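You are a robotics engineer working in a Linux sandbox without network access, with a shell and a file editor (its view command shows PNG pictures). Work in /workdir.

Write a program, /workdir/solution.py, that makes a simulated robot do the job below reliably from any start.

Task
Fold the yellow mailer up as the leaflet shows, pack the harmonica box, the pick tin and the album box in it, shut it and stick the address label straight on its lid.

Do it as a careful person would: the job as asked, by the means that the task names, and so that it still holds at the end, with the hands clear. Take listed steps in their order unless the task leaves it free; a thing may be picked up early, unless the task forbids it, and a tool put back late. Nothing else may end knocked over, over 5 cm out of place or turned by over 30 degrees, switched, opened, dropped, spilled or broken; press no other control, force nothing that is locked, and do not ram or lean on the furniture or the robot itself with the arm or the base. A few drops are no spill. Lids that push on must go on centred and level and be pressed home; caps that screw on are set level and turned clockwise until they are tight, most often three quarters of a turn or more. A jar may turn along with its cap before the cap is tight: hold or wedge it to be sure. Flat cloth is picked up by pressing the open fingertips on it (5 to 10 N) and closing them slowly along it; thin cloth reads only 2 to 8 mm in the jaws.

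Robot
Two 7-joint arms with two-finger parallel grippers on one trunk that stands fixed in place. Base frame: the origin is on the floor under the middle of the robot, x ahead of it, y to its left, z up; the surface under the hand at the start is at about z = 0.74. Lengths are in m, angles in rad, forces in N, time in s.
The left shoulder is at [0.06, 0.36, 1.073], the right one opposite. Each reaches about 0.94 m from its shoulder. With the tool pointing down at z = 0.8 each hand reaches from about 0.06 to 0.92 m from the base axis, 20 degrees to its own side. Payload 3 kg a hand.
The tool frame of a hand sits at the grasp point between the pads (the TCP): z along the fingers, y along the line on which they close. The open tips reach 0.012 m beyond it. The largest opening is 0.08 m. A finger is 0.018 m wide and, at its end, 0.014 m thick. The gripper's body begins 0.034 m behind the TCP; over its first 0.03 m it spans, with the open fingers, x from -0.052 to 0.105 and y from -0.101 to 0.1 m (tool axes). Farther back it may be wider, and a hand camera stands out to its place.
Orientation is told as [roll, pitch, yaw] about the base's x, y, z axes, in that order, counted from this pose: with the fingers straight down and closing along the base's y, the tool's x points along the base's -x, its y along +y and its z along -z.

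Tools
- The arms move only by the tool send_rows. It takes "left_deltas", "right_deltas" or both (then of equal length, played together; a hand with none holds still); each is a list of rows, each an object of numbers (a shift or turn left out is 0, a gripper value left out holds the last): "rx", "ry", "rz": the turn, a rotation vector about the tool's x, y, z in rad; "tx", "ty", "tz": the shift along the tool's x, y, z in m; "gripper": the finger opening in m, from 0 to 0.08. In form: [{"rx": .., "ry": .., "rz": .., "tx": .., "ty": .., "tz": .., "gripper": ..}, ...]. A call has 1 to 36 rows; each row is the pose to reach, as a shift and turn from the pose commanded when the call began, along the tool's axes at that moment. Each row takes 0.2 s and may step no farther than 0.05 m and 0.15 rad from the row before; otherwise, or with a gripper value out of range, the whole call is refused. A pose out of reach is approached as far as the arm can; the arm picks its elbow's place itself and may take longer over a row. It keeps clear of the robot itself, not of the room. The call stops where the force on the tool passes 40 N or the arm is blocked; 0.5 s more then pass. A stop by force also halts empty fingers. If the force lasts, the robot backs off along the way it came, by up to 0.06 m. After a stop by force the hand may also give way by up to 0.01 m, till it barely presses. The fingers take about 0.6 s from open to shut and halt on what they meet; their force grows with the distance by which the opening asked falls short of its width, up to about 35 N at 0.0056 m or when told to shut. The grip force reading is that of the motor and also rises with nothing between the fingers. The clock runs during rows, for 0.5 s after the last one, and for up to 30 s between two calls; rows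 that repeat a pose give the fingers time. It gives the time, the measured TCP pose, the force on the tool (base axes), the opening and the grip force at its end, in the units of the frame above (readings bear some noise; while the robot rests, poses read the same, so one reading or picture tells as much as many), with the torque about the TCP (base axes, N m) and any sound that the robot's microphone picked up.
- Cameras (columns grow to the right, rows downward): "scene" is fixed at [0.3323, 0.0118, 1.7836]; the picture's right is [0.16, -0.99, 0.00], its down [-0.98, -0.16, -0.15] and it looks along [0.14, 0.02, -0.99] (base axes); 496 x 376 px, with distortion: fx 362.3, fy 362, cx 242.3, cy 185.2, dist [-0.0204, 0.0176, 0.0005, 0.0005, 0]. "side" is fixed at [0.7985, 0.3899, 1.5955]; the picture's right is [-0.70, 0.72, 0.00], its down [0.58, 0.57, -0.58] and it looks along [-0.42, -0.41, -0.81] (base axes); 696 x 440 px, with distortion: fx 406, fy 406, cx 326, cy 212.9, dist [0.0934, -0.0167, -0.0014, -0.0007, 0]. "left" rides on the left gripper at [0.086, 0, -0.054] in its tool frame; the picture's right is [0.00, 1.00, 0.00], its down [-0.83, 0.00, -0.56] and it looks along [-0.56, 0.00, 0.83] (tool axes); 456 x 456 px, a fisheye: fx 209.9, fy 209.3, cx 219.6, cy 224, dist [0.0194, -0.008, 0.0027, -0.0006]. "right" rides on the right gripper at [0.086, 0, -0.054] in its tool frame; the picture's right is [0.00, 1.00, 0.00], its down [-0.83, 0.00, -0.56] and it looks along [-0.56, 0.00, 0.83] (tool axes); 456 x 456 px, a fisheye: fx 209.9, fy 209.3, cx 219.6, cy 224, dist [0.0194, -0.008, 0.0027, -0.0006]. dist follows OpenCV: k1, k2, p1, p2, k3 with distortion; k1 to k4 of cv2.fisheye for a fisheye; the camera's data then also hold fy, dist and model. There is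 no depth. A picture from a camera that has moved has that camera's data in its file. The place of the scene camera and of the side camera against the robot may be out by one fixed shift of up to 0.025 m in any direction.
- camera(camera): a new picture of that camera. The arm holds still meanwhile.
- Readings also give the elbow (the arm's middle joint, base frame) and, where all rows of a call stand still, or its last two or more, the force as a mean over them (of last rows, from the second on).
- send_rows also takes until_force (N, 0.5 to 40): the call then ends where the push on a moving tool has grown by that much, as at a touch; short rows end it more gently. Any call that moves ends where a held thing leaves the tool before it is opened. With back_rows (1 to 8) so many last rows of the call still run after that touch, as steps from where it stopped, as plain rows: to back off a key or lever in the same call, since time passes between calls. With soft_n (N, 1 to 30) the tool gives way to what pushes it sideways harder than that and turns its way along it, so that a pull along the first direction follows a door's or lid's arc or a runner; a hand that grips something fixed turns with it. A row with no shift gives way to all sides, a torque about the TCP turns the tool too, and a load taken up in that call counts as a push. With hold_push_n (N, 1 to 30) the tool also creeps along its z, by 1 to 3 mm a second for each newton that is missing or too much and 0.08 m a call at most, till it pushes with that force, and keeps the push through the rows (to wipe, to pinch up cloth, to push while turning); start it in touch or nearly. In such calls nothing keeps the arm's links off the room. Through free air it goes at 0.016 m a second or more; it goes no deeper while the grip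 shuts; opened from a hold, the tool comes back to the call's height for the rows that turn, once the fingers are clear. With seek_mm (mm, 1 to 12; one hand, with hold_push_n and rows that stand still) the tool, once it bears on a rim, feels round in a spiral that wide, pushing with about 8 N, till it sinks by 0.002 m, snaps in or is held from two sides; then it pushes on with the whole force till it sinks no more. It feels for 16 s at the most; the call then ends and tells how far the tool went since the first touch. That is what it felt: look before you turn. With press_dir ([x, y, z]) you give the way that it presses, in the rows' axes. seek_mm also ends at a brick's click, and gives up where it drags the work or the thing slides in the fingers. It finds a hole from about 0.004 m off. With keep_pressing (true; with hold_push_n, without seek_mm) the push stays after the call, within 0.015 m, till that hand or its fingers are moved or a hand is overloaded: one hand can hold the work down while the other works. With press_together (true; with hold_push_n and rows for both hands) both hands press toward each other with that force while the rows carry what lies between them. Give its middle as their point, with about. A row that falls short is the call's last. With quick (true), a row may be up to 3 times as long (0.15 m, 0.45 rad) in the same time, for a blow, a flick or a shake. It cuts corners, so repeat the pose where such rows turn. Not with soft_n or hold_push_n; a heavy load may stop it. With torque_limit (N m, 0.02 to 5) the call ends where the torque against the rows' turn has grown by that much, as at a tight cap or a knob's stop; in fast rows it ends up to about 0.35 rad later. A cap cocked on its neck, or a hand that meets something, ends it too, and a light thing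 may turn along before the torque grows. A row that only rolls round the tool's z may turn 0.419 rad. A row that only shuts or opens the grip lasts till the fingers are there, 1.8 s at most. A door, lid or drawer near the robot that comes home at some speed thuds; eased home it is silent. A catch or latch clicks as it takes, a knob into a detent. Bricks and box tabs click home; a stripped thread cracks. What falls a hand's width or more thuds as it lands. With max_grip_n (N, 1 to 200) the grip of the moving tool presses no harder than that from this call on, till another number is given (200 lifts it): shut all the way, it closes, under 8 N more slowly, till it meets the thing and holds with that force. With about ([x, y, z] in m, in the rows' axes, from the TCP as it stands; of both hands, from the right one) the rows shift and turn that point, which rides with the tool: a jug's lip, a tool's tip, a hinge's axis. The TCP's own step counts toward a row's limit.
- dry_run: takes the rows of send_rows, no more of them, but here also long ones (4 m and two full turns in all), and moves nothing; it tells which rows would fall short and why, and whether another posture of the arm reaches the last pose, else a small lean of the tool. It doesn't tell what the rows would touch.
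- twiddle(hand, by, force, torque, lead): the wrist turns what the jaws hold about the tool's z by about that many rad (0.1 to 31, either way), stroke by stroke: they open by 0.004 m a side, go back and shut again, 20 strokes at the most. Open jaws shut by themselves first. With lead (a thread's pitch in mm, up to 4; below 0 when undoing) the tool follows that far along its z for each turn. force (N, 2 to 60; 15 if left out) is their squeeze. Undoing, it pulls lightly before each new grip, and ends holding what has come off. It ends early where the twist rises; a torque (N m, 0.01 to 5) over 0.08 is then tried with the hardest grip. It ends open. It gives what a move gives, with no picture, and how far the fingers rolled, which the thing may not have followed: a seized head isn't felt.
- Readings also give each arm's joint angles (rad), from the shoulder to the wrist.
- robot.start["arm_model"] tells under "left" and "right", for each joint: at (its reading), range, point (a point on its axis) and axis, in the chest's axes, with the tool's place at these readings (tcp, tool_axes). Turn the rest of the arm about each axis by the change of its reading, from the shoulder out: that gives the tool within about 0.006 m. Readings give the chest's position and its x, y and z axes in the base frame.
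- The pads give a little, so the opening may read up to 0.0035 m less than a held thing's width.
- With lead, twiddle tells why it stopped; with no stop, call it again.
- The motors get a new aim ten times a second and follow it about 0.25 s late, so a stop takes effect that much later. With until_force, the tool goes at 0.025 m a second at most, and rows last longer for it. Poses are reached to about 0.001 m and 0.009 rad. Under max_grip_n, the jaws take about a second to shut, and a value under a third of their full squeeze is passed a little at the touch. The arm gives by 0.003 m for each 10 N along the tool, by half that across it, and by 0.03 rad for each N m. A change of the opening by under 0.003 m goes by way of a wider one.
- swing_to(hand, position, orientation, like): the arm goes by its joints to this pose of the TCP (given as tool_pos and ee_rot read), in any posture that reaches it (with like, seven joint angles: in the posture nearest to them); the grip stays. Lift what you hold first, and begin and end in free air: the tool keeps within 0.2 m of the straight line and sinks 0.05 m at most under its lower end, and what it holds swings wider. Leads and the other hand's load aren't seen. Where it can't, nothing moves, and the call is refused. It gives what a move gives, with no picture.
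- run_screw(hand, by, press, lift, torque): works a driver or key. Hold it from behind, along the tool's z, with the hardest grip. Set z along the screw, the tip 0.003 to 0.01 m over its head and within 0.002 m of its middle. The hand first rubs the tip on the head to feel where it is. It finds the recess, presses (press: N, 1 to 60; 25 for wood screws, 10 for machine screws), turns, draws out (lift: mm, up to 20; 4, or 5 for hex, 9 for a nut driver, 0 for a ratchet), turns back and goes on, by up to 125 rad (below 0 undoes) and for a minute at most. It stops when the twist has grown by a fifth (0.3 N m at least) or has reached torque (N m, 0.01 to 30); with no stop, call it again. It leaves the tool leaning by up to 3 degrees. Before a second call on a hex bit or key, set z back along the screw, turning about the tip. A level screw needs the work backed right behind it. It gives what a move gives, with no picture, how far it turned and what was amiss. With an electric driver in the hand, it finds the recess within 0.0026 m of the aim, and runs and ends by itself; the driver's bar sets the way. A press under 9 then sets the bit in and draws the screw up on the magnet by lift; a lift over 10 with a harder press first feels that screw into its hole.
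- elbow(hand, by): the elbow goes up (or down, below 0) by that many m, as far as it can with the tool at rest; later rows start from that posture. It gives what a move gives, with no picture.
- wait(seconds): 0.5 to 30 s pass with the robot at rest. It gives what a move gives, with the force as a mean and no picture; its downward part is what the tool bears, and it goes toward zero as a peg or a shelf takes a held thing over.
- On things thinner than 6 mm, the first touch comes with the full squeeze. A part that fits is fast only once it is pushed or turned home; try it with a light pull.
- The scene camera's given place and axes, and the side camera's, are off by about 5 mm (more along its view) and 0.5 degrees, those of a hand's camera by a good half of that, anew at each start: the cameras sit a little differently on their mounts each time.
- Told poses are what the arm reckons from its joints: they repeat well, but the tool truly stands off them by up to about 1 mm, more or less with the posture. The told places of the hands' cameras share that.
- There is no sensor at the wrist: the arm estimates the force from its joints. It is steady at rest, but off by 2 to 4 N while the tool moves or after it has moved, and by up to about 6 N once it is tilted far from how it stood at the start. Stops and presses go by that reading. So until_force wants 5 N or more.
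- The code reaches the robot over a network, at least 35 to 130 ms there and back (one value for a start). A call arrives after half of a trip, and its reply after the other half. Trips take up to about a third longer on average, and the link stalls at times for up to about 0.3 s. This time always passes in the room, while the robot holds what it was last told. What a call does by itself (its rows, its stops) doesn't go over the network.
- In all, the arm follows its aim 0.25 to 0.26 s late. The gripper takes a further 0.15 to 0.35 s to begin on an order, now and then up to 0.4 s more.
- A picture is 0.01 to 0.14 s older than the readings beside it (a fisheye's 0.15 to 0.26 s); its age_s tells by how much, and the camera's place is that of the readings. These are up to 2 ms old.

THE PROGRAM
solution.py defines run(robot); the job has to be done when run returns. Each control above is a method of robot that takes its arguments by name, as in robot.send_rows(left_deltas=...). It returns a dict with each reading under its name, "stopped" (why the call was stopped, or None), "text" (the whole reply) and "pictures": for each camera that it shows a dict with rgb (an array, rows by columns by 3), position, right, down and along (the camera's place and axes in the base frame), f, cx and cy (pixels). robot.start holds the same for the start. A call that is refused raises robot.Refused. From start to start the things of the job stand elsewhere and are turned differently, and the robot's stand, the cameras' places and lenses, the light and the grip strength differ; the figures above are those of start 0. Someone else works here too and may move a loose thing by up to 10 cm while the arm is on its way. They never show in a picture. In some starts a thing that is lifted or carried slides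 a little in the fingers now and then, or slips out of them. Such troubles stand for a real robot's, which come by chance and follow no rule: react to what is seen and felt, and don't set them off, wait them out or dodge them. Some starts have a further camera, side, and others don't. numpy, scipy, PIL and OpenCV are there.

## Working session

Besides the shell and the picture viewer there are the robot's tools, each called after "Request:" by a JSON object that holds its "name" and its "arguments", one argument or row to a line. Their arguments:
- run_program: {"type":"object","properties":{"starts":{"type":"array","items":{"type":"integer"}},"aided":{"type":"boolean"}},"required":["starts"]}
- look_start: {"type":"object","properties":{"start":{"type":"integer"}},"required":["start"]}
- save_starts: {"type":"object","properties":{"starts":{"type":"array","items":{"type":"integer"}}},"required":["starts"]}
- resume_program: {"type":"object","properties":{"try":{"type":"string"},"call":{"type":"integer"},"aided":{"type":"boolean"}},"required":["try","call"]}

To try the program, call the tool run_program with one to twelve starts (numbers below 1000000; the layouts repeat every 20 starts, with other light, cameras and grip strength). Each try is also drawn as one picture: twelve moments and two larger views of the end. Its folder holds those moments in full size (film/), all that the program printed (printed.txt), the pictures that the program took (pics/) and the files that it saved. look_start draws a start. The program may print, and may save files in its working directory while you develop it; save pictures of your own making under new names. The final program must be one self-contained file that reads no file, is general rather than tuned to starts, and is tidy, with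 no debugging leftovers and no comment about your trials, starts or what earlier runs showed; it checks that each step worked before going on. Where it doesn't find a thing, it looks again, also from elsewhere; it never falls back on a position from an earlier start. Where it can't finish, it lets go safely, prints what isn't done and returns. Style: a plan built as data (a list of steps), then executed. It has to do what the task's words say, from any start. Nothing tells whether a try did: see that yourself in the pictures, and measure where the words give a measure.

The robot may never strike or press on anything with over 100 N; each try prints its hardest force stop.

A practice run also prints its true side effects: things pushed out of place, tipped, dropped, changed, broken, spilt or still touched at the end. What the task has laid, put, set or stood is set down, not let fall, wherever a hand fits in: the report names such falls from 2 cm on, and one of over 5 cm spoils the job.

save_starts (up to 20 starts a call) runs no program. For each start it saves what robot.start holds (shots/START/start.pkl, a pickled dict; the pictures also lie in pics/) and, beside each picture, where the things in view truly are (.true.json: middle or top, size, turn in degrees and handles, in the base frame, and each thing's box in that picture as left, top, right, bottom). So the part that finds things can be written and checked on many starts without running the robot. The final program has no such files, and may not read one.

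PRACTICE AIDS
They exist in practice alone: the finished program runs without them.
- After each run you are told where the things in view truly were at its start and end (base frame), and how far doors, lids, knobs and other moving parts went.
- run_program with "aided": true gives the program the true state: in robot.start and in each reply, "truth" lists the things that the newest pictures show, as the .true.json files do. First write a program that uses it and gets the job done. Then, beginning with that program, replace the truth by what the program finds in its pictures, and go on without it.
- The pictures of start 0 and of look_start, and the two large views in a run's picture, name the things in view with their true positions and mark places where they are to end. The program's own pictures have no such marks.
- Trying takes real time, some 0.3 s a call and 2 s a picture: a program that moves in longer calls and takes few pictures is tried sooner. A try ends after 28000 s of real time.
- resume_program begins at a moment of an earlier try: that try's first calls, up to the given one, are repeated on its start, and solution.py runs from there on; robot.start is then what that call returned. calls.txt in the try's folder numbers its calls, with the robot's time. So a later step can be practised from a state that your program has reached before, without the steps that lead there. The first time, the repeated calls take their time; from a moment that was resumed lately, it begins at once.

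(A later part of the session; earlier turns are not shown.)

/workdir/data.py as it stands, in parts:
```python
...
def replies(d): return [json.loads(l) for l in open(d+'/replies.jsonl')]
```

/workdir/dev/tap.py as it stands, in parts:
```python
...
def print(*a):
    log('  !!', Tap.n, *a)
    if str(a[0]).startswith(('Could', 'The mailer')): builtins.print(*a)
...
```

```bash
cd /workdir && ls runs/047_start700 && cat runs/047_start700/log.txt | tail -80
```

```text
calls.txt
film
film.png
log.txt
looks.jsonl
pics
printed.txt
replies.jsonl
solution.py
state_121_crease_the_back_wall.pkl
state_121_raise_the_front_wall.pkl
state_139_raise_the_back_wall.pkl
state_153_square_the_front_wall.pkl
state_167_fold_in_the_left_ears.pkl
state_205_fold_in_the_right_ears.pkl
state_226_roll_the_left_side_wall.pkl
state_262_roll_the_right_side_wall.pkl
state_294_fold_in_the_left_wing.pkl
state_30_raise_the_front_wall.pkl
state_310_fold_in_the_right_wing.pkl
state_326_crease_the_lid_and_its_flap.pkl
state_346_pack_the_pick_tin.pkl
== 1 find the things t=1
  look 30 x=486 y=79 yaw=138 | sup 0.98 
  stations {'walls': (460, -24, 180), 'sides': (480, -124, -90), 'lid': (472, -40, 180)} label [526, 346, -90]
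== 30 make room t=52
  look 93  | sup 0.97 
== 93 bring the mailer to where its walls can  t=181
  look 105 x=461 y=-24 yaw=179 | sup 0.97 
== 105 raise the front wall t=209
  look 121 y=-27 front=74 | sup 0.98 
== 121 crease the back wall t=249
  look 139 front=66 back=31 | sup 0.97 
== 139 raise the back wall t=297
  look 153 y=-24 yaw=-180 back=79 lbe=-8 | sup 0.95 lbe+6
== 153 square the front wall t=343
  look 167 yaw=180 front=92 lfe=-28 lbe=-1 rfe=-28 | sup 0.96 
== 167 bring the mailer to where its sides can  t=388
  look 184 x=480 y=-124 yaw=-90 back=74 | sup 0.97 
== 184 fold in the left ears t=425
  look 205 back=65 lfe=93 lbe=85 | sup 0.95 
== 205 fold in the right ears t=487
  look 226 rfe=92 rbe=83 | sup 0.95 
== 226 roll the left side wall t=551
    249 press:1206 F 24 1  click, click 
  look 262 x=485 back=88 lo=90 lt=88 li=92 lfe=90 lbe=90 | sup 0.94 lt-42 lfe+5 lbe-4
== 262 roll the right side wall t=643
    277 close:1200 F 3 8  click, click 
    283 roll_side:1230 F 2 30   
  look 294 x=478 back=84 ro=90 rt=89 ri=90 rfe=90 rbe=90 | sup 0.92 lfe+5 lbe-5 rt-38 ri+44 rfe+4 rbe-6
== 294 fold in the left wing t=724
  look 310 x=469 lw=97 | sup 0.89 lfe+5 lbe-5 rfe+4 rbe-6
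== 310 fold in the right wing t=767
  look 326 x=461 rw=97 | sup 0.88 lfe+5 lbe-5 rfe+4 rbe-6
== 326 crease the lid and its flap t=807
  look 346 lid=-48 flap=52 | sup 0.87 lfe+5 lbe-5 rfe+4 rbe-5
== 346 pack the pick tin t=857
    353 pick_up:1400 F 2 1 stopped in row 3 (left hand): the force on the tool passed its limit at 40 N (the readings are from after the   
  !! 353 pack the pick tin: stopped in row 3 (left hand): the force on the tool passed its limit at 40 N (the readings are from after the stop); the commanded pose is now the measured one
  look 362  | sup 0.89 lfe+5 lbe-5 rfe+4 rbe-6
== 362 pack the pick tin t=889
    369 pick_up:1400 F 4 1 stopped in row 3 (left hand): the force on the tool passed its limit at 40 N (the readings are from after the   
  !! 369 pack the pick tin: stopped in row 3 (left hand): the force on the tool passed its limit at 40 N (the readings are from after the stop); the commanded pose is now the measured one
  look 378  | sup 0.89 lfe+5 lbe-5 rfe+4 rbe-5
== 378 pack the pick tin t=919
    385 pick_up:1400 F 1 0 stopped in row 3 (left hand): the force on the tool passed its limit at 42 N (the readings are from after the   
  !! 385 pack the pick tin: stopped in row 3 (left hand): the force on the tool passed its limit at 42 N (the readings are from after the stop); the commanded pose is now the measured one
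  look 394  | sup 0.88 lfe+5 lbe-5 rfe+4 rbe-5
== 394 pack the pick tin t=945
    401 pick_up:1400 F 2 0 stopped in row 2 (left hand): the force on the tool passed its limit at 40 N (the readings are from after the   
  !! 401 pack the pick tin: stopped in row 2 (left hand): the force on the tool passed its limit at 40 N (the readings are from after the stop); the commanded pose is now the measured one
  look 409  | sup 0.88 lfe+5 lbe-4 rfe+4 rbe-5
== 409 pack the pick tin t=971
    416 pick_up:1400 F 1 2 stopped in row 3 (left hand): the force on the tool passed its limit at 40 N (the readings are from after the   
  !! 416 pack the pick tin: stopped in row 3 (left hand): the force on the tool passed its limit at 40 N (the readings are from after the stop); the commanded pose is now the measured one
  look 425  | sup 0.89 lfe+5 lbe-4 rfe+4 rbe-5
== 425 pack the pick tin t=1000
    432 pick_up:1400 F 1 3 stopped in row 3 (left hand): the force on the tool passed its limit at 43 N (the readings are from after the   
  !! 432 pack the pick tin: stopped in row 3 (left hand): the force on the tool passed its limit at 43 N (the readings are from after the stop); the commanded pose is now the measured one
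  look 441  | sup 0.89 lfe+5 lbe-5 rfe+4 rbe-5
== 441 pack the pick tin t=1028
    448 pick_up:1400 F 5 2 stopped in row 2 (left hand): the force on the tool passed its limit at 40 N (the readings are from after the   
  !! 448 pack the pick tin: stopped in row 2 (left hand): the force on the tool passed its limit at 40 N (the readings are from after the stop); the commanded pose is now the measured one
  look 456  | sup 0.88 lfe+5 lbe-5 rfe+4 rbe-5
== 456 pack the pick tin t=1053
    463 pick_up:1400 F 1 1 stopped in row 2 (left hand): the force on the tool passed its limit at 40 N (the readings are from after the   
  !! 463 pack the pick tin: stopped in row 2 (left hand): the force on the tool passed its limit at 40 N (the readings are from after the stop); the commanded pose is now the measured one
  look 472  | sup 0.88 lfe+5 lbe-4 rfe+4 rbe-5
  !! 472 Could not pack the pick tin: 8 tries to pack the pick tin failed
  !! 472 Not done: pack the pick tin; pack the album box; pack the harmonica box; raise the lid; shut the lid; lay the label on the lid; press the label down
end 472 cpu 56
```

```bash
cd /workdir && cat p/1_geom.py p/3_arms.py p/5_job.py
```

```text
"""Fold the yellow mailer, pack three things in it, shut it and stick the label on its lid.

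Lengths are in mm and angles in degrees; heights count from the table top.
The mailer's frame sits under the middle of its base, with y toward the lid's hinge.
"""
import re
from collections import namedtuple
from contextlib import suppress
from functools import partial
from itertools import takewhile

import cv2
import numpy as np
from scipy.optimize import least_squares
from scipy.spatial.transform import Rotation

LEFT, RIGHT = HANDS = ("left", "right")
OTHER = {LEFT: RIGHT, RIGHT: LEFT}
SIDE = {LEFT: 1, RIGHT: -1}
TABLE = np.array([0.0, 0.0, 740.0])


class Setback(Exception):
    """A step did not go as it should."""


def need(condition, trouble):
    if not condition:
        raise Setback(trouble)


# ---------------------------------------------------------------- poses

Pose = namedtuple("Pose", "point axes opening", defaults=[None])
TCP, TIP = (0, 0, 0), (0, 0, 12)
FLIP_X, FLIP_Y = np.diag([-1.0, 1, 1]), np.diag([1.0, -1, 1])


def cos_sin(angle):
    return np.cos(np.radians(angle)), np.sin(np.radians(angle))


def wrap(angle, period=360):
    return (angle + period / 2) % period - period / 2


def rx(angle):
    c, s = cos_sin(angle)
    return np.array([[1, 0, 0], [0, c, -s], [0, s, c]])


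def ry(angle):
    c, s = cos_sin(angle)
    return np.array([[c, 0, s], [0, 1, 0], [-s, 0, c]])


def rz(angle):
    c, s = cos_sin(angle)
    return np.array([[c, -s, 0], [s, c, 0], [0, 0, 1]])


def down(azimuth):
    """Tool axes with the fingers straight down and the hand camera toward this azimuth."""
    return rz(azimuth) @ np.diag([1.0, -1, -1])


class Frame:
    """A level frame on the table. In a mirrored one, a motion serves the other side."""

    def __init__(self, x, y, yaw, mirrored=False):
        self.x, self.y, self.yaw, self.mirrored = x, y, yaw, mirrored
        self.origin = np.array([x, y, 0.0])
        self.axes = rz(yaw) @ FLIP_X if mirrored else rz(yaw)

    @classmethod
    def of(cls, state):
        return cls(state["x"], state["y"], state["yaw"])

    def mirror(self, mirrored=True):
        return Frame(self.x, self.y, self.yaw, mirrored)

    def world(self, points):
        return np.asarray(points, float) @ self.axes.T + self.origin

    def local(self, points):
        return (np.asarray(points, float) - self.origin) @ self.axes

    def __call__(self, point, axes, at=TIP, opening=None):
        """The pose that puts the tool's point `at` on a point of this frame."""
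        flip = FLIP_Y if self.mirrored else np.eye(3)
        return Pose(self.world(point - axes @ np.array(at, float)), self.axes @ axes @ flip, opening)

    def near(self, other, distance, angle, period=360):
        return np.linalg.norm(self.origin - other.origin) < distance and abs(wrap(self.yaw - other.yaw, period)) < angle

    def toward(self, goal, part, pivot=(0, 0, 0)):
        """The frame part of the way to goal, with the pivot on a straight line."""
        yaw = self.yaw + part * wrap(goal.yaw - self.yaw)
        point = (1 - part) * self.world(pivot) + part * goal.world(pivot)
        return Frame(*(point - rz(yaw) @ pivot)[:2], yaw, self.mirrored)


# ---------------------------------------------------------------- shapes

def rectangle(x0, x1, y0, y1):
    return [(x0, y0), (x1, y0), (x1, y1), (x0, y1)]


def symmetric(half):
    """An outline from its half at positive x."""
    return half + [(-x, y) for x, y in reversed(half)]


class Plate:
    """A convex plate that may fold on its parent; folds lists the edges that are creases."""

    def __init__(self, corners, folds=(), parent=None, hinge=(0, 0), turn=None, step=7):
        self.corners, self.folds, self.parent, self.turn = corners, folds, parent, turn
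        self.hinge = np.array([*hinge, 0.0])
        starts = np.c_[corners, np.zeros(len(corners))]
        runs = np.roll(starts, -1, 0) - starts
        lengths = np.linalg.norm(runs, axis=1)
        normals = np.cross(runs, [0, 0, 1]) / lengths[:, None]
        self.normals = normals * np.sign(normals[0] @ (starts[0] - starts.mean(0)))
        self.limits = (self.normals * starts).sum(1)
        counts = np.ceil(lengths / step).astype(int)
        edge = np.repeat(np.arange(len(corners)), counts)
        along = np.concatenate([(np.arange(n) + 0.5) / n for n in counts])
        self.rim = starts[edge] + along[:, None] * runs[edge]
        self.outward, self.creased = self.normals[edge], np.isin(edge, folds)


class Shape:
    """Hinged plates of one thickness. A state holds x, y, z, yaw and the plates' angles."""

    def __init__(self, plates, thickness, tint, solid=False):
        self.plates, self.half, self.tint, self.solid = plates, thickness / 2, tint, solid
        self.creased = np.concatenate([p.creased for p in plates.values()])

    def placed(self, state):
        """The origin and axes of each plate's middle plane."""
        axes = rz(state["yaw"]) @ rx(state.get("pitch", 0)) @ ry(state.get("roll", 0))
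        places = {None: (np.array([state["x"], state["y"], state.get("z", 0) + self.half]), axes)}
        for name, plate in self.plates.items():
            origin, axes = places[plate.parent]
            turned = axes @ plate.turn(state[name]) if state.get(name) else axes
            places[name] = origin + (axes - turned) @ plate.hinge, turned
        del places[None]
        return places

    def rims(self, state):
        return [self.plates[name].rim @ axes.T + origin for name, (origin, axes) in self.placed(state).items()]

    def first_hit(self, places, eye, points):
        """How far behind each point the ray from the eye first meets a plate."""
        rays = points - eye
        nearest = np.full(len(points), np.inf)
        for name, (origin, axes) in places.items():
            plate, start, run = self.plates[name], (eye - origin) @ axes, rays @ axes
            part = -start[2] / (run[:, 2] + 1e-9)
            inside = ((start + part[:, None] * run) @ plate.normals.T < plate.limits).all(1)
            nearest = np.where(inside & (part > 0), np.minimum(nearest, part), nearest)
        return (nearest - 1) * np.linalg.norm(rays, axis=1)

    def edges(self, state, eye):
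        """For each rim point: whether it shows, where exactly, which way is out, and whether card lies behind it."""
        places = self.placed(state)
        rim = np.vstack(self.rims(state))
        outward = np.vstack([p.outward @ places[n][1].T for n, p in self.plates.items()])
        face = np.vstack([np.tile(places[n][1][:, 2], (len(p.rim), 1)) for n, p in self.plates.items()])
        sight = (eye - rim) / np.linalg.norm(eye - rim, axis=1, keepdims=True)
        face *= np.sign((face * sight).sum(1, keepdims=True))
        facing, edgewise = (face * sight).sum(1, keepdims=True), (outward * sight).sum(1, keepdims=True)
        across = (facing * outward - edgewise * face) / np.hypot(facing, edgewise)
        if self.solid:
            return np.ones(len(rim), bool), -np.sign(edgewise) * face * self.half, across, np.zeros(len(rim), bool)
        offset = self.half * np.where(self.creased[:, None], across, face)
        bare = self.first_hit(places, eye, rim + offset - across) > -2
        behind = self.first_hit(places, eye, rim + offset + 4.5 * across)
        outline = bare & (facing[:, 0] > 0.12) & np.isinf(behind)
        beside = self.first_hit(places, eye, rim - 6 * across)
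        cut = (~self.creased & (edgewise[:, 0] > 0.6) & np.isfinite(behind + beside) & (behind > 12)
               & (self.first_hit(places, eye, rim + outward) > -2))
        return outline | cut, np.where(cut[:, None], self.half * across, offset), across, cut


def mailer_plates():
    plates = {
        "base": Plate(rectangle(-88, 88, -56.5, 56.5), range(4), None, (0, 56.5), lambda a: rx(-a)),
        "front": Plate(rectangle(-85, 85, -127.5, -56.5), (1, 2, 3), "base", (0, -56.5), lambda a: rx(-a)),
        "back": Plate(rectangle(-85, 85, 56.5, 127.5), range(4), "base", (0, 56.5), rx),
        "lid": Plate(rectangle(-77, 77, 127.5, 237), range(4), "back", (0, 127.5), rx),
        "flap": Plate(symmetric([(72, 237), (72, 287), (66, 297.5), (55, 301.5)]), [7], "lid", (0, 237), rx),
    }
    ear = [(85, 60), (137, 60), (137, 110.5), (112, 124), (85, 126)]
    wing = [(77, 130), (95, 134), (110, 143), (125, 157), (138.5, 176), (138.5, 209), (77, 230)]
    for side, sign in ((LEFT, -1), (RIGHT, 1)):
        for name, corners, folds, parent in (
                ("front ear", [(x, -y) for x, y in ear], [4], "front"),
                ("back ear", ear, [4], "back"),
                ("outer", rectangle(88, 159.3, -58, 58), (1, 3), "base"),
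                ("top", rectangle(159.3, 166.2, -54, 54), (1, 3), f"{side} outer"),
                ("inner", [(166.2, -54), (236, -52), (236, 52), (166.2, 54)], [3], f"{side} top"),
                ("wing", wing, [6], "lid")):
            corners = [(sign * x, y) for x, y in corners]
            plates[f"{side} {name}"] = Plate(corners, folds, parent, corners[0], lambda a, s=sign: ry(-s * a))
    return plates


def yellowness(rgb):
    return rgb @ np.float32([0, 1, -1.25])


def redness(rgb):
    """Nil on the table and on the card, in light and shade alike, and high on the things to pack."""
    return rgb @ np.float32([230, -352, 145]) / (rgb.sum(-1) + 45)


def whiteness(rgb):
    return rgb[..., 2]


Item = namedtuple("Item", "length width height colour")
ITEMS = {"pick tin": Item(57, 44, 16, "orange"),
         "album box": Item(85, 40, 16, "purple"),
         "harmonica box": Item(106, 32, 20, "red")}
MAILER = Shape(mailer_plates(), 3, yellowness)
LABEL = Shape({"label": Plate(rectangle(-31.5, 31.5, -44.7, 44.7), step=3)}, 0, whiteness, solid=True)
SHAPES = {name: Shape({name: Plate(rectangle(-l / 2, l / 2, -w / 2, w / 2), step=3)}, h, redness, solid=True)
          for name, (l, w, h, _) in ITEMS.items()}
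FEEDER_TOP = 75
FEEDER = rectangle(-60, 60, -20, 98)


# ---------------------------------------------------------------- moving

WORLD = Frame(0, 0, 0)
HIGH = 320
SHOULDER = {hand: np.array([60.0, 360 * SIDE[hand]]) for hand in HANDS}


def reach(hand, points):
    return np.linalg.norm(np.asarray(points)[..., :2] - SHOULDER[hand], axis=-1)


def bearing(hand, point):
    """How far the arm turns inward to reach a point."""
    x, y = point[:2] - SHOULDER[hand]
    return -SIDE[hand] * np.degrees(np.arctan2(y, x))


def within_reach(hand, point, least, most):
    """The nearest spot that lies so far from the shoulder."""
    radius = reach(hand, point)
    return SHOULDER[hand] + (point[:2] - SHOULDER[hand]) * np.clip(radius, least, most) / radius


def wrist_roll(hand, pose):
    """How far the wrist is rolled from the middle of its range."""
    azimuth = np.degrees(np.arctan2(pose.axes[1, 0], pose.axes[0, 0]))
    return wrap(azimuth - SIDE[hand] * (135 - bearing(hand, pose.point)))


def turn_between(a, b):
    return Rotation.from_matrix(a.axes.T @ b.axes).as_rotvec()


def blend(a, b, part):
    axes = a.axes @ Rotation.from_rotvec(part * turn_between(a, b)).as_matrix()
    return Pose(a.point + part * (b.point - a.point), axes, a.opening + part * (b.opening - a.opening))


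def shifted(pose, shift):
    return pose._replace(point=pose.point + shift)


def at_height(pose, height):
    return shifted(pose, (0, 0, height + TIP[2] - pose.point[2]))


def no_lower(pose, z):
    return shifted(pose, (0, 0, max(0, z - pose.point[2])))


def held_out(hand, pose, least):
    """The pose, moved where need be so that the arm is neither folded up nor at full stretch."""
    return pose._replace(point=np.r_[within_reach(hand, pose.point, least, 760), pose.point[2]])


class Arms:
    """Moves the hands along lists of poses, and keeps the newest readings."""

    def __init__(self, robot):
        self.robot, self.reading = robot, robot.wait(seconds=0.5)
        self.aim, self.clicks = {hand: self.pose(hand) for hand in HANDS}, 0
        self.table_corner = np.array([240, -270])

    def pose(self, hand):
        axes = Rotation.from_euler("xyz", self.reading[f"{hand}_ee_rot"]).as_matrix() @ down(180)
        return Pose(1000 * np.array(self.reading[f"{hand}_tool_pos"]) - TABLE, axes,
                    np.clip(1000 * self.reading[f"{hand}_gripper_width"], 0, 80))

    def lag(self, hand):
        """How far what the hand presses on keeps it from its aim."""
        return self.pose(hand).point - self.aim[hand].point

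    def course(self, paths, step, turn):
        """Rows of poses that take each hand through its path, in step with the other."""
        rows = [{hand: self.aim[hand] for hand in paths}]
        for k in range(max(map(len, paths.values()))):
            legs = {}
            for hand, path in paths.items():
                a, b = rows[-1][hand], path[min(k, len(path) - 1)]
                legs[hand] = a, b._replace(opening=a.opening if b.opening is None else b.opening)
            count = max(max(np.linalg.norm(b.point - a.point) / step, abs(b.opening - a.opening) / step,
                            np.degrees(np.linalg.norm(turn_between(a, b))) / turn, 1) for a, b in legs.values())
            rows += [{hand: blend(*leg, part) for hand, leg in legs.items()}
                     for part in np.linspace(0, 1, int(np.ceil(count)) + 1)[1:]]
        return rows[1:]

    def delta(self, hand, pose):
        aim = self.aim[hand]
        values = np.r_[(pose.point - aim.point) @ aim.axes / 1000, turn_between(aim, pose), pose.opening / 1000]
        return dict(zip(("tx", "ty", "tz", "rx", "ry", "rz", "gripper"), map(float, values)))

    def play(self, rows, **options):
        while rows:
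            batch = rows[:36]
            deltas = {f"{hand}_deltas": [self.delta(hand, row[hand]) for row in batch] for hand in batch[0]}
            self.reading = self.robot.send_rows(**deltas, **options)
            self.clicks += self.reading["text"].count("click")
            stopped = self.reading["stopped"] or ""
            last_row = re.search(r"row (\d+)", stopped)
            done = np.clip(int(last_row[1]), 1, len(batch)) if last_row else len(batch)
            self.aim.update(batch[done - 1])
            if stopped or "out of reach" in self.reading["text"]:
                short = max(np.linalg.norm(self.lag(hand)) for hand in batch[0])
                self.aim.update({hand: self.pose(hand)._replace(opening=self.aim[hand].opening) for hand in batch[0]})
                emptied = any(f"({hand} hand)" in stopped and self.pose(hand).opening < 1 for hand in HANDS)
                harmless = ("left the tool" in stopped and not emptied) if stopped else short < 5
                need(harmless, stopped or "a pose was out of reach")
            rows = rows[done:]

    def move(self, paths, step=40, turn=8, hold=0, **options):
        """Follow the paths at so many mm and degrees a row, then hold still for some rows."""
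        rows = self.course({hand: [path] if isinstance(path, Pose) else path for hand, path in paths.items()},
                           step, turn)
        self.play(rows + rows[-1:] * hold, **options)

    def overhang(self, pose):
        """How far the wrist is out toward the table's right side, where a lamp's shade is overhead."""
        ahead, left = (pose.point - 270 * pose.axes[:, 2])[:2] - self.table_corner
        return max(0, ahead - left - 280)

    def ceiling(self, pose):
        return HIGH + TIP[2] - min(self.overhang(pose), 110)

    def raised(self, pose):
        return shifted(at_height(pose, HIGH), np.array([-0.6, 0.4, 0]) * self.overhang(pose))

    def travel(self, goals, step=40):
        """Cross over to above the goals, as high as may be and rolling each wrist the way it can, and descend."""
        paths = {}
        for hand, goal in goals.items():
            start = self.aim[hand]
            over = no_lower(goal, min(start.point[2], self.ceiling(goal)))
            roll = wrist_roll(hand, over) - wrist_roll(hand, start)
            paths[hand] = [Pose((start.point + over.point) / 2, rz(roll / 2) @ start.axes), over, goal]
        self.move(paths, step)

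    def rise(self):
        """Lift the hands, keeping them from folding in toward the shoulders."""
        paths = {}
        for hand, aim in self.aim.items():
            if aim.point[2] < HIGH:
                eased = held_out(hand, shifted(aim, (0, 0, 30)), 330)
                paths[hand] = [eased, no_lower(eased, self.ceiling(eased)), self.raised(eased)]
        if paths:
            with suppress(Setback):
                self.move(paths)
            need(all(self.pose(hand).point[2] > HIGH - 100 for hand in paths), "a hand does not come up")

    def grip(self, hand, opening, hold=3, **options):
        """Set the jaws and give the opening that they come to."""
        self.play([{hand: self.aim[hand]._replace(opening=opening)}] * (1 + hold), **options)
        return self.pose(hand).opening

    def pinches_card(self, hand):
        return 1 < self.pose(hand).opening < 6

    def pinch_card(self, hand, name):
        self.grip(hand, 0)
        need(self.pinches_card(hand), f"the {name} is not in the jaws")

    def set_down(self, hand, lowest):
        """Lower the hand till what it holds bears on something."""
        with suppress(Setback):
            self.move({hand: at_height(self.aim[hand], lowest)}, 2, until_force=7)

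    def wait(self, seconds):
        self.reading = self.robot.wait(seconds=seconds)

    def swing(self, hand, pose, posture):
        """Go by the joints to a pose, in about this posture turned toward it."""
        like = np.array(posture) + np.radians([bearing(hand, pose.point)] + [0] * 6)
        self.reading = self.robot.swing_to(
            hand=hand, position=((pose.point + TABLE) / 1000).tolist(), like=like.tolist(),
            orientation=Rotation.from_matrix(pose.axes @ down(180)).as_euler("xyz").tolist())
        self.aim[hand] = (self.pose(hand) if self.reading["stopped"] else pose)._replace(opening=self.aim[hand].opening)
        need(not self.reading["stopped"], self.reading["stopped"])

    def stand(self, hand, x, y):
        """Go high over a spot, with the elbow up and the camera toward the robot. The arm draws in to swing aside."""
        goal = self.raised(WORLD((x, y, 0), down(180)))
        aside = {bearing(hand, pose.point) < -30 for pose in (self.aim[hand], goal)}
        for pose in [self.raised(WORLD((380, 360 * SIDE[hand], 0), down(180)))] * (len(aside) - 1) + [goal]:
            if not np.allclose(pose.point, self.aim[hand].point):
                try:
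                    self.swing(hand, pose, (0, -0.35, 0, 2.45, 0, 1.05, 0))
                except self.robot.Refused:
                    self.travel({hand: pose})


# ---------------------------------------------------------------- what the robot knows

class Job:
    """The arms, and where the pictures last showed each thing."""

    def __init__(self, robot):
        self.arms = Arms(robot)
        self.mounts = {hand: np.zeros(6) for hand in HANDS}
        self.mailer = self.label = self.table = self.obstacles = self.carried_to = None
        self.views, self.items, self.stations = [], {}, {}
        self.soft, self.latched, self.stowed = set(), set(), set()
        self.label_taken = self.label_pressed = False

    @property
    def box(self):
        return Frame.of(self.mailer)

    def fold(self, name):
        return self.mailer.get(name, 0)

    def view(self, hand):
        picture = self.arms.robot.camera(camera=hand)["pictures"][hand]
        return View(hand, picture, self.arms.pose(hand), self.mounts[hand])

    def stand_aside(self, hand):
        self.arms.stand(hand, 160, 630 * SIDE[hand])

    def stand_alone(self, hand, point):
        """Bring one hand high over a point, with the other out of its way."""
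        self.stand_aside(OTHER[hand])
        self.arms.stand(hand, *within_reach(hand, point, 400, 500))

    def watch(self, x, y):
        """Look down on a spot with both hands."""
        self.arms.rise()
        spots = {hand: (np.clip(x - 50, 400, 600), y + 180 * SIDE[hand]) for hand in HANDS}
        for hand in sorted(HANDS, key=lambda h: np.linalg.norm(self.arms.aim[h].point[:2] - spots[OTHER[h]])):
            self.arms.stand(hand, *spots[hand])
        self.arms.play([{hand: self.arms.aim[hand]._replace(opening=0) for hand in HANDS}] * 2)
        self.views = [self.view(hand) for hand in HANDS]
        return self.views

    def search(self, spot, find):
        """Look at a spot, and from around it if need be, till find(views) gives something."""
        views = []
        for shift in ((0, 0), (110, -120), (110, 120), (-60, 0)):
            views += self.watch(*(spot[:2] + np.array(shift)))
            found = find(views)
            if found:
                self.views = views
                return found
        return None

    def look(self, hoped):
        """Find the mailer again, where hoped gives the folds that have been worked on."""
        locked = {f"{side} {part}" for side in self.latched for part in ("outer", "top", "inner")} - set(hoped)
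        self.soft -= locked
        before = {**self.mailer, **dict.fromkeys(locked, 90), "base": 0}
        place = self.carried_to or self.box
        guesses = [{**before, **hoped, "x": place.x, "y": place.y, "yaw": place.yaw}, before]
        found = self.search(place.world((0, 30, 0)), lambda views: track_mailer(views, guesses, hoped, self.soft))
        need(found, "the mailer is not to be seen")
        self.mailer, self.carried_to = found, None
        self.soft |= set(hoped) - {"base"}

    def has_left(self, name):
        """Whether the last pictures show bare table or card where an item lay."""
        flat = self.fold("front") < 10
        bare = from_above(self.views, "table", 10) + 0.5 * flat * from_above(self.views, "yellow", 10)
        return bare[item_ground({name: self.items[name]}, 0)].mean() > 0.4

    def find_again(self, name):
        """Find an item outside the mailer, in the last pictures or in more, and tell whether that worked."""
        table = self.table * ~ground([rectangle(-80, 80, -50, 50)] * len(self.latched), [self.box])
        find = partial(find_item, name=name, table=table)
        last_seen = Frame.of(self.items.get(name, self.mailer)).origin
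        found = find(self.views) or self.search(last_seen * (1, 0.5, 0), find)
        self.items.update({name: found} if found else {})
        return bool(found)


def survey(job):
    """Find everything, true up the hand cameras on the blank's outline, and lay out the stations."""
    arms = job.arms
    blank = job.search(np.array([500, 0]), partial(find_blank, mounts=job.mounts))
    need(blank, "the mailer is not to be seen")
    views, middle = list(job.views), Frame.of(blank).world(BLANK_MIDDLE)
    job.stand_aside(RIGHT)
    for hand in HANDS:
        for x, y, azimuth in ((0, 70, 90), (70, 20, 0)):
            arms.move({hand: WORLD(middle + (x, y * SIDE[hand], 210), down(azimuth * SIDE[hand]))}, hold=2)
            views.append(job.view(hand))
        arms.rise()
        job.stand_aside(hand)
    job.mailer = find_blank(views, job.mounts)
    need(job.mailer, "the pictures of the blank disagree")
    job.views, job.table = views, find_table(views)
    arms.table_corner = MAP[job.table > 0].min(0)
    for name in ITEMS:
        need(job.find_again(name), f"the {name} is not to be seen")
    job.label = find_label(views) or job.search(np.array([550, 150]), find_label)
    need(job.label, "the label is not to be seen")
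    job.obstacles = find_obstacles(views, job.table, job.mailer, job.items, job.label)
    job.stations = {name: place_station(station, job.table, job.obstacles) for name, station in STATIONS.items()}


def surveyed(job):
    return bool(job.stations)


def at_station(job, name):
    return job.box.near(job.stations[name], 25, 8)
```

```bash
cd /workdir && cat p/9_plan.py; ls runs/047_start700/pics | tail -20; cat mk.sh build.sh
```

```text
# ---------------------------------------------------------------- the plan

# A step is done when its folds rest between their least and most angles and its check holds.
# The steps that it needs are seen to before each try, since things may have been moved meanwhile.
Step = namedtuple("Step", "name act needs folds check", defaults=[(), {}, None])
Fold = namedtuple("Fold", "usual least most", defaults=[-180, 180])
TRIES = 8


def mailer_at(name):
    return Step(f"bring the mailer to where its {name} can be worked on", partial(bring_mailer, name=name),
                check=partial(at_station, name=name))


def room_for(name):
    return Step(f"make room to reach the {name}", partial(draw_mailer_away, name=name),
                check=partial(hand_fits, name=name))


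ROOM = Step("make room", clear_the_way, check=way_is_clear)
FOR_WALLS, FOR_SIDES, FOR_LID = [ROOM, mailer_at("walls")], [ROOM, mailer_at("sides")], [mailer_at("lid")]
FRONT_UP = Step("raise the front wall", raise_front_wall, FOR_WALLS, {"front": Fold(75, 58, 110)})

PLAN = [
    Step("find the things", survey, check=surveyed),
    FRONT_UP,
    Step("crease the back wall", break_back_crease, [FRONT_UP, *FOR_WALLS],
         {"base": Fold(0), "back": Fold(30, 16, 110), "front": Fold(68)}),
    Step("raise the back wall", raise_back_wall, FOR_WALLS,
         {"back": Fold(78, 66, 100), **dict.fromkeys(("lid", "flap", "left back ear", "right back ear"), Fold(0))}),
    Step("square the front wall", square_front_wall, FOR_WALLS,
         {"front": Fold(92, 85, 110), "left front ear": Fold(-26), "right front ear": Fold(-26)}),
    *[Step(f"fold in the {side} ears", partial(fold_ears, hand=side), FOR_SIDES,
           {"back": Fold(70), f"{side} front ear": Fold(94, 72, 115), f"{side} back ear": Fold(86, 72, 115)})
      for side in HANDS],
    *[Step(f"roll the {side} side wall", partial(roll_side, hand=side), FOR_SIDES,
           {"back": Fold(84), f"{side} outer": Fold(90, 82, 98), f"{side} top": Fold(90), f"{side} inner": Fold(90)},
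           lambda job, side=side: side in job.latched) for side in HANDS],
    *[Step(f"fold in the {side} wing", partial(fold_wing, hand=side), FOR_SIDES, {f"{side} wing": Fold(97, 85, 125)})
      for side in HANDS],
    Step("crease the lid and its flap", bend_lid_back, FOR_SIDES, {"lid": Fold(-48, -64, -35), "flap": Fold(52)}),
    *[Step(f"pack the {name}", partial(pack, name=name), [room_for(name)], check=partial(packed, name=name))
      for name in ITEMS],
    Step("raise the lid", raise_lid, FOR_LID, {"lid": Fold(-6, -20, 20)}),
    Step("shut the lid", shut_lid, FOR_LID, {"lid": Fold(92, 86, 100), "flap": Fold(88)}),
    Step("lay the label on the lid", lay_label, FOR_LID, check=label_on_lid),
    Step("press the label down", press_label, check=labelled),
]


def is_done(job, step):
    return (all(fold.least <= job.fold(name) <= fold.most for name, fold in step.folds.items())
            and (step.check is None or step.check(job)))


def let_go(job):
    """Set down what the hands hold, ease the jaws and back out; a hand that holds the card goes last."""
    arms = job.arms
    low = [hand for hand in HANDS if arms.aim[hand].point[2] < HIGH]
    for hand in sorted(low, key=arms.pinches_card):
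        with suppress(Setback, arms.robot.Refused):
            width = arms.pose(hand).opening
            if width > arms.aim[hand].opening + 25:
                arms.set_down(hand, 4)
            if width > arms.aim[hand].opening + 1:
                arms.grip(hand, min(80, max(30, width + 12)))
            arms.move({hand: shifted(arms.aim[hand], -60 * arms.aim[hand].axes[:, 2])}, 10, max_grip_n=200)


def attempt(job, name, act):
    """Act, and let go if that goes wrong."""
    try:
        act(job)
        return True
    except (Setback, job.arms.robot.Refused) as trouble:
        print(f"{name}: {trouble}")
        let_go(job)
        return False


def carry_out(job, step):
    """Try a step till the pictures show it done."""
    look = partial(Job.look, hoped={name: fold.usual for name, fold in step.folds.items()})
    for _ in range(TRIES):
        if is_done(job, step):
            return
        for needed in step.needs:
            carry_out(job, needed)
        attempt(job, step.name, step.act)
        need(not surveyed(job) or any(attempt(job, "look", look) for _ in range(2)), "the mailer is lost from sight")
    need(is_done(job, step), f"{TRIES} tries to {step.name} failed")


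def run(robot):
    job = Job(robot)
    for number, step in enumerate(PLAN):
        try:
            carry_out(job, step)
        except (Setback, robot.Refused) as trouble:
            let_go(job)
            print(f"Could not {step.name}: {trouble}")
            print("Not done: " + "; ".join(left.name for left in PLAN[number:]))
            return
    print("The mailer is folded, packed, shut and labelled.")
479_right.json
479_right.png
486_left.json
486_left.png
495_left.json
495_left.png
496_right.json
496_right.png
502_left.json
502_left.png
510_left.json
510_left.png
511_right.json
511_right.png
518_left.json
518_left.png
527_left.json
527_left.png
528_right.json
528_right.png
#!/bin/bash
# mk.sh 'python settings' [state file to resume from]
cd /workdir; cat p/[0-9]_*.py dev/tap.py > solution.py
if [ -n "$2" ]; then f=$(ls $2); b=$(basename "$f" .pkl); echo "RESUME='$(base64 -w0 "$f")'; FIRST=\"$(echo $b | cut -d_ -f3-)\"" >> solution.py; echo $f; fi
echo "$1" >> solution.py; python3 -m py_compile solution.py
#!/bin/bash
# build.sh [extra files] : p/*.py (+ extra) -> solution.py
cd /workdir; cat p/[0-9]_*.py "$@" > solution.py
```

View /workdir/runs/047_start700/film.png

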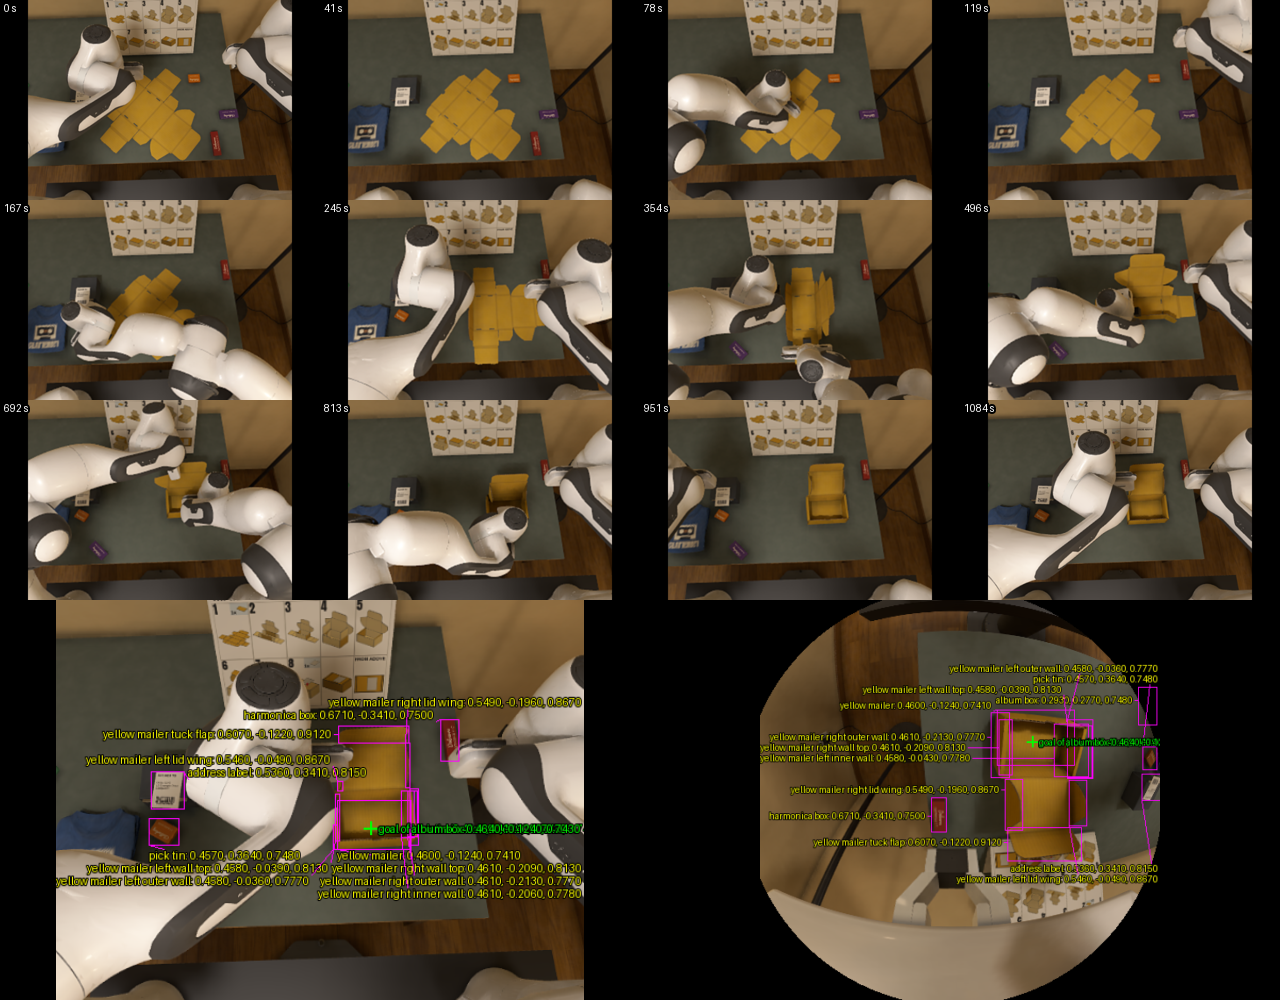

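```bash
cd /workdir && python3 - <<'E'
import json
last=None
for l in open('runs/047_start700/replies.jsonl'):
    r=json.loads(l)
    t=r.get('truth')
    if not t: continue
    for o in t:
        if o.get('name') in('pick tin',):
            k=(tuple(round(1000*v) for v in (o.get('middle') or o.get('top'))), round(o.get('turn',0)) if not isinstance(o.get('turn'),list) else o.get('turn'))
            if k!=last: print(r.get('n'),r.get('time_s'),k); last=k
E
head -c 900 runs/047_start700/replies.jsonl; echo; sed -n 28,95p runs/047_start700/calls.txt | cut -c1-150; cat dev/tap.py
```

```text
{"stopped": null, "time_s": 1.1, "left_tool_pos": [0.507, 0.1545, 1.0163], "left_ee_rot": [0.0, 0.0, 0.0], "left_ft_force": [0.2, 0.2, 0.0], "left_mean force": [0.01, 0.07, -0.11], "left_torque": [0.0, -0.03, -0.04], "left_gripper_width": 0.08, "left_grip_force": 0.0, "left_joint angles": [0.347, -0.099, 0.082, 2.335, 0.01, 0.906, 0.424], "left_elbow": [0.1051, 0.3361, 1.3962], "right_tool_pos": [0.5209, -0.3049, 1.0835], "right_ee_rot": [0.0, 0.0, 0.0], "right_ft_force": [-0.6, -0.3, 0.0], "right_mean force": [-0.46, -0.15, -0.26], "right_torque": [0.01, 0.0, -0.02], "right_gripper_width": 0.08, "right_grip_force": 0.1, "right_joint angles": [0.051, -0.26, 0.065, 2.323, 0.019, 1.077, 0.105], "right_elbow": [0.058, -0.3552, 1.4001], "chest position": [0.0, 0.0, 1.0731], "chest axes": [[1.0, 0.0, 0.0], [0.0, 1.0, 0.0], [0.0, 0.0, 1.0]], "truth": [{"name": "yellow mailer", "centre": [0.486
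28 52.6 s send_rows
29 52.7 s camera
30 52.8 s camera
31 55.0 s swing_to
32 56.9 s swing_to
33 59.0 s swing_to
34 65.3 s send_rows
35 66.4 s wait
36 66.4 s camera
37 68.2 s send_rows
38 69.9 s send_rows
39 71.7 s send_rows
40 73.0 s send_rows
41 77.6 s send_rows
42 78.7 s send_rows
43 80.2 s send_rows
44 82.0 s send_rows
45 84.5 s send_rows
46 86.3 s swing_to
47 88.2 s swing_to
48 90.0 s swing_to
49 92.5 s swing_to
50 97.8 s send_rows
51 98.9 s wait
52 98.9 s camera
53 101.5 s send_rows
54 103.2 s send_rows
55 105.0 s send_rows
56 106.3 s send_rows
57 111.5 s send_rows
58 112.6 s send_rows
59 114.2 s send_rows
60 116.1 s send_rows
61 118.7 s send_rows
62 120.4 s swing_to
63 124.6 s send_rows
64 125.6 s wait
65 125.7 s camera
66 127.6 s send_rows
67 129.4 s send_rows
68 131.1 s send_rows
69 132.4 s send_rows
70 138.4 s send_rows
71 139.6 s send_rows
72 141.1 s send_rows
73 142.8 s send_rows
74 145.8 s send_rows
75 148.8 s swing_to
76 152.9 s send_rows
77 153.9 s wait
78 154.0 s camera
79 156.0 s send_rows
80 157.7 s send_rows
81 159.5 s send_rows
82 160.8 s send_rows
83 166.0 s send_rows
84 167.1 s send_rows
85 168.7 s send_rows
86 170.4 s send_rows
87 172.9 s send_rows
88 175.8 s swing_to
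89 177.6 s swing_to
90 179.4 s swing_to
91 181.7 s send_rows
92 181.7 s camera
93 181.8 s camera
94 185.4 s send_rows
95 189.6 s send_rows


# ================================================================ development hooks
import json, pickle, builtins, time, traceback, base64, zlib
USE_TRUTH, RESUME, STOP_AFTER, FIRST = False, None, None, None
_log = open('log.txt', 'w')
np.set_printoptions(precision=1, suppress=True, linewidth=200)
def log(*a): builtins.print(*a, file=_log, flush=True)
def print(*a):
    log('  !!', Tap.n, *a)
    if str(a[0]).startswith(('Could', 'The mailer')): builtins.print(*a)
def short(n): return ''.join(w[0] for w in n.split()) if ' ' in n else n
NAMES = {'front wall': 'front', 'back wall': 'back', 'lid': 'lid', 'tuck flap': 'flap'}
for _s in HANDS:
    NAMES.update({f'{_s} outer wall': f'{_s} outer', f'{_s} wall top': f'{_s} top', f'{_s} inner wall': f'{_s} inner',
                  f'{_s} front ear': f'{_s} front ear', f'{_s} back ear': f'{_s} back ear', f'{_s} lid wing': f'{_s} wing'})
class Tap:
    n, T, pics = 0, {}, 0
    def __init__(s, robot): s.r, s.start, s.Refused = robot, robot.start, robot.Refused; Tap.T.update({t['name']: t for t in robot.start.get('truth', [])})
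    def __getattr__(s, name):
        def call(**k):
            fr = [f for f in traceback.extract_stack()[:-1] if f.name not in ('play', 'move', 'travel', 'grip', 'pinch_card', 'wait', 'swing', 'stand', '<listcomp>')][-1]
            Tap.n += 1
            r = getattr(s.r, name)(**k)
            Tap.T.update({t['name']: t for t in r.get('truth', [])})
            d = {a: v for a, v in r.items() if a not in ('pictures', 'text', 'arm_model')}
            heard = re.search(r'heard: (.*)', r['text'])
            d.update(n=Tap.n, call=name, at=f'{fr.name}:{fr.lineno}', heard=heard and heard[1], text=r['text'][:600] if 'out of reach' in r['text'] else '', shown=list(r.get('pictures') or ()))
            open('replies.jsonl', 'a').write(json.dumps(d, default=str) + '\n')
            F = [np.linalg.norm(r.get(h + '_ft_force', 0)) for h in HANDS]
            far = [l[:150] for l in r['text'].split('\n') if 'out of reach' in l]
            if r['stopped'] or heard or max(F) > 30 or far:
                log('   ', Tap.n, d['at'], 'F %d %d' % tuple(F), (r['stopped'] or '')[:110], heard[1] if heard else '', far[:1] or '')
            return r
        return call
def true_mailer():
    m = Tap.T.get('yellow mailer')
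    if m:
        return dict(x=m['centre'][0] * 1000, y=m['centre'][1] * 1000, yaw=m['yaw'],
                    **{v: Tap.T['yellow mailer ' + k]['now'] for k, v in NAMES.items() if 'yellow mailer ' + k in Tap.T})
_look, _shown = Job.look, {}
def look(job, hoped):
    before, place, t0, n0 = job.mailer, job.carried_to, time.process_time(), Tap.n
    rec = dict(before=before, hoped=hoped, soft=sorted(job.soft), mounts={h: list(m) for h, m in job.mounts.items()}, n0=n0, place=place and (place.x, place.y, place.yaw))
    if USE_TRUTH:
        search = job.search
        job.search = lambda spot, find: find(job.watch(*spot[:2]))
    try:
        _look(job, hoped); found = job.mailer
    except Setback:
        found = None
        if not USE_TRUTH: raise 
    finally:
        job.__dict__.pop('search', None)
        t = true_mailer(); rec.update(true=t, n=Tap.n, found=job.mailer)
        open('looks.jsonl', 'a').write(json.dumps(rec, default=float) + '\n')
    s = t or found
    text = ' '.join('%s=%d' % (short(k), round(v)) for k, v in s.items() if abs(v - _shown.get(k, 0)) > 2.5); _shown.update({k: v for k, v in s.items() if abs(v - _shown.get(k, 0)) > 2.5})
    err = 'LOST' if not found else 'sup %.2f ' % support(job.views, MAILER, found) + (' '.join('%s%+.0f' % (short(k), wrap(found.get(k, 0) - v)) for k, v in t.items() if abs(wrap(found.get(k, 0) - v)) > (1.5 if k in ('x', 'y', 'yaw') else 4)) if t else '')
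    log('  look', Tap.n, text, '|', err)
    if USE_TRUTH:
        job.mailer, job.carried_to = t, None; job.soft.update(hoped)
Job.look = look
_carry_out, _init, _run = carry_out, Job.__init__, run
def pack_state(job):
    d = {k: v for k, v in job.__dict__.items() if k not in ('arms', 'views')}
    d['stations'] = {k: (f.x, f.y, f.yaw) for k, f in job.stations.items()}
    return zlib.compress(pickle.dumps(d))
def carry_out(job, step):
    act = step.act
    def logged(job):
        log('==', Tap.n, step.name[:40], 't=%d' % job.arms.reading['time_s']); act(job)
    if step.needs and not job.carried_to: open('state_%d_%s.pkl' % (Tap.n, step.name.replace(' ', '_')), 'wb').write(pack_state(job))
    _carry_out(job, step._replace(act=logged))
    if step.act is survey:
        log('  stations', {k: (int(f.x), int(f.y), f.yaw) for k, f in job.stations.items()}, 'label', [round(job.label[k]) for k in ('x', 'y', 'yaw')])
    if STOP_AFTER and step.name.startswith(STOP_AFTER): raise SystemError
def init(job, robot):
    _init(job, robot)
    if RESUME:
        job.__dict__.update(pickle.loads(zlib.decompress(base64.b64decode(RESUME))))
        job.stations = {k: Frame(*v) for k, v in job.stations.items()}
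        job.arms.table_corner = MAP[job.table > 0].min(0)
        job.look({})
Job.__init__ = init
def run(robot):
    if FIRST: del PLAN[:[s.name.replace(' ', '_') for s in PLAN].index(FIRST)]
    try: _run(Tap(robot))
    except SystemError: pass
    except Exception: log(traceback.format_exc()); builtins.print('CRASH')
    log('end', Tap.n, 'cpu %d' % time.process_time())Traceback (most recent call last):
  File "<stdin>", line 9, in <module>
TypeError: 'NoneType' object is not iterable
```

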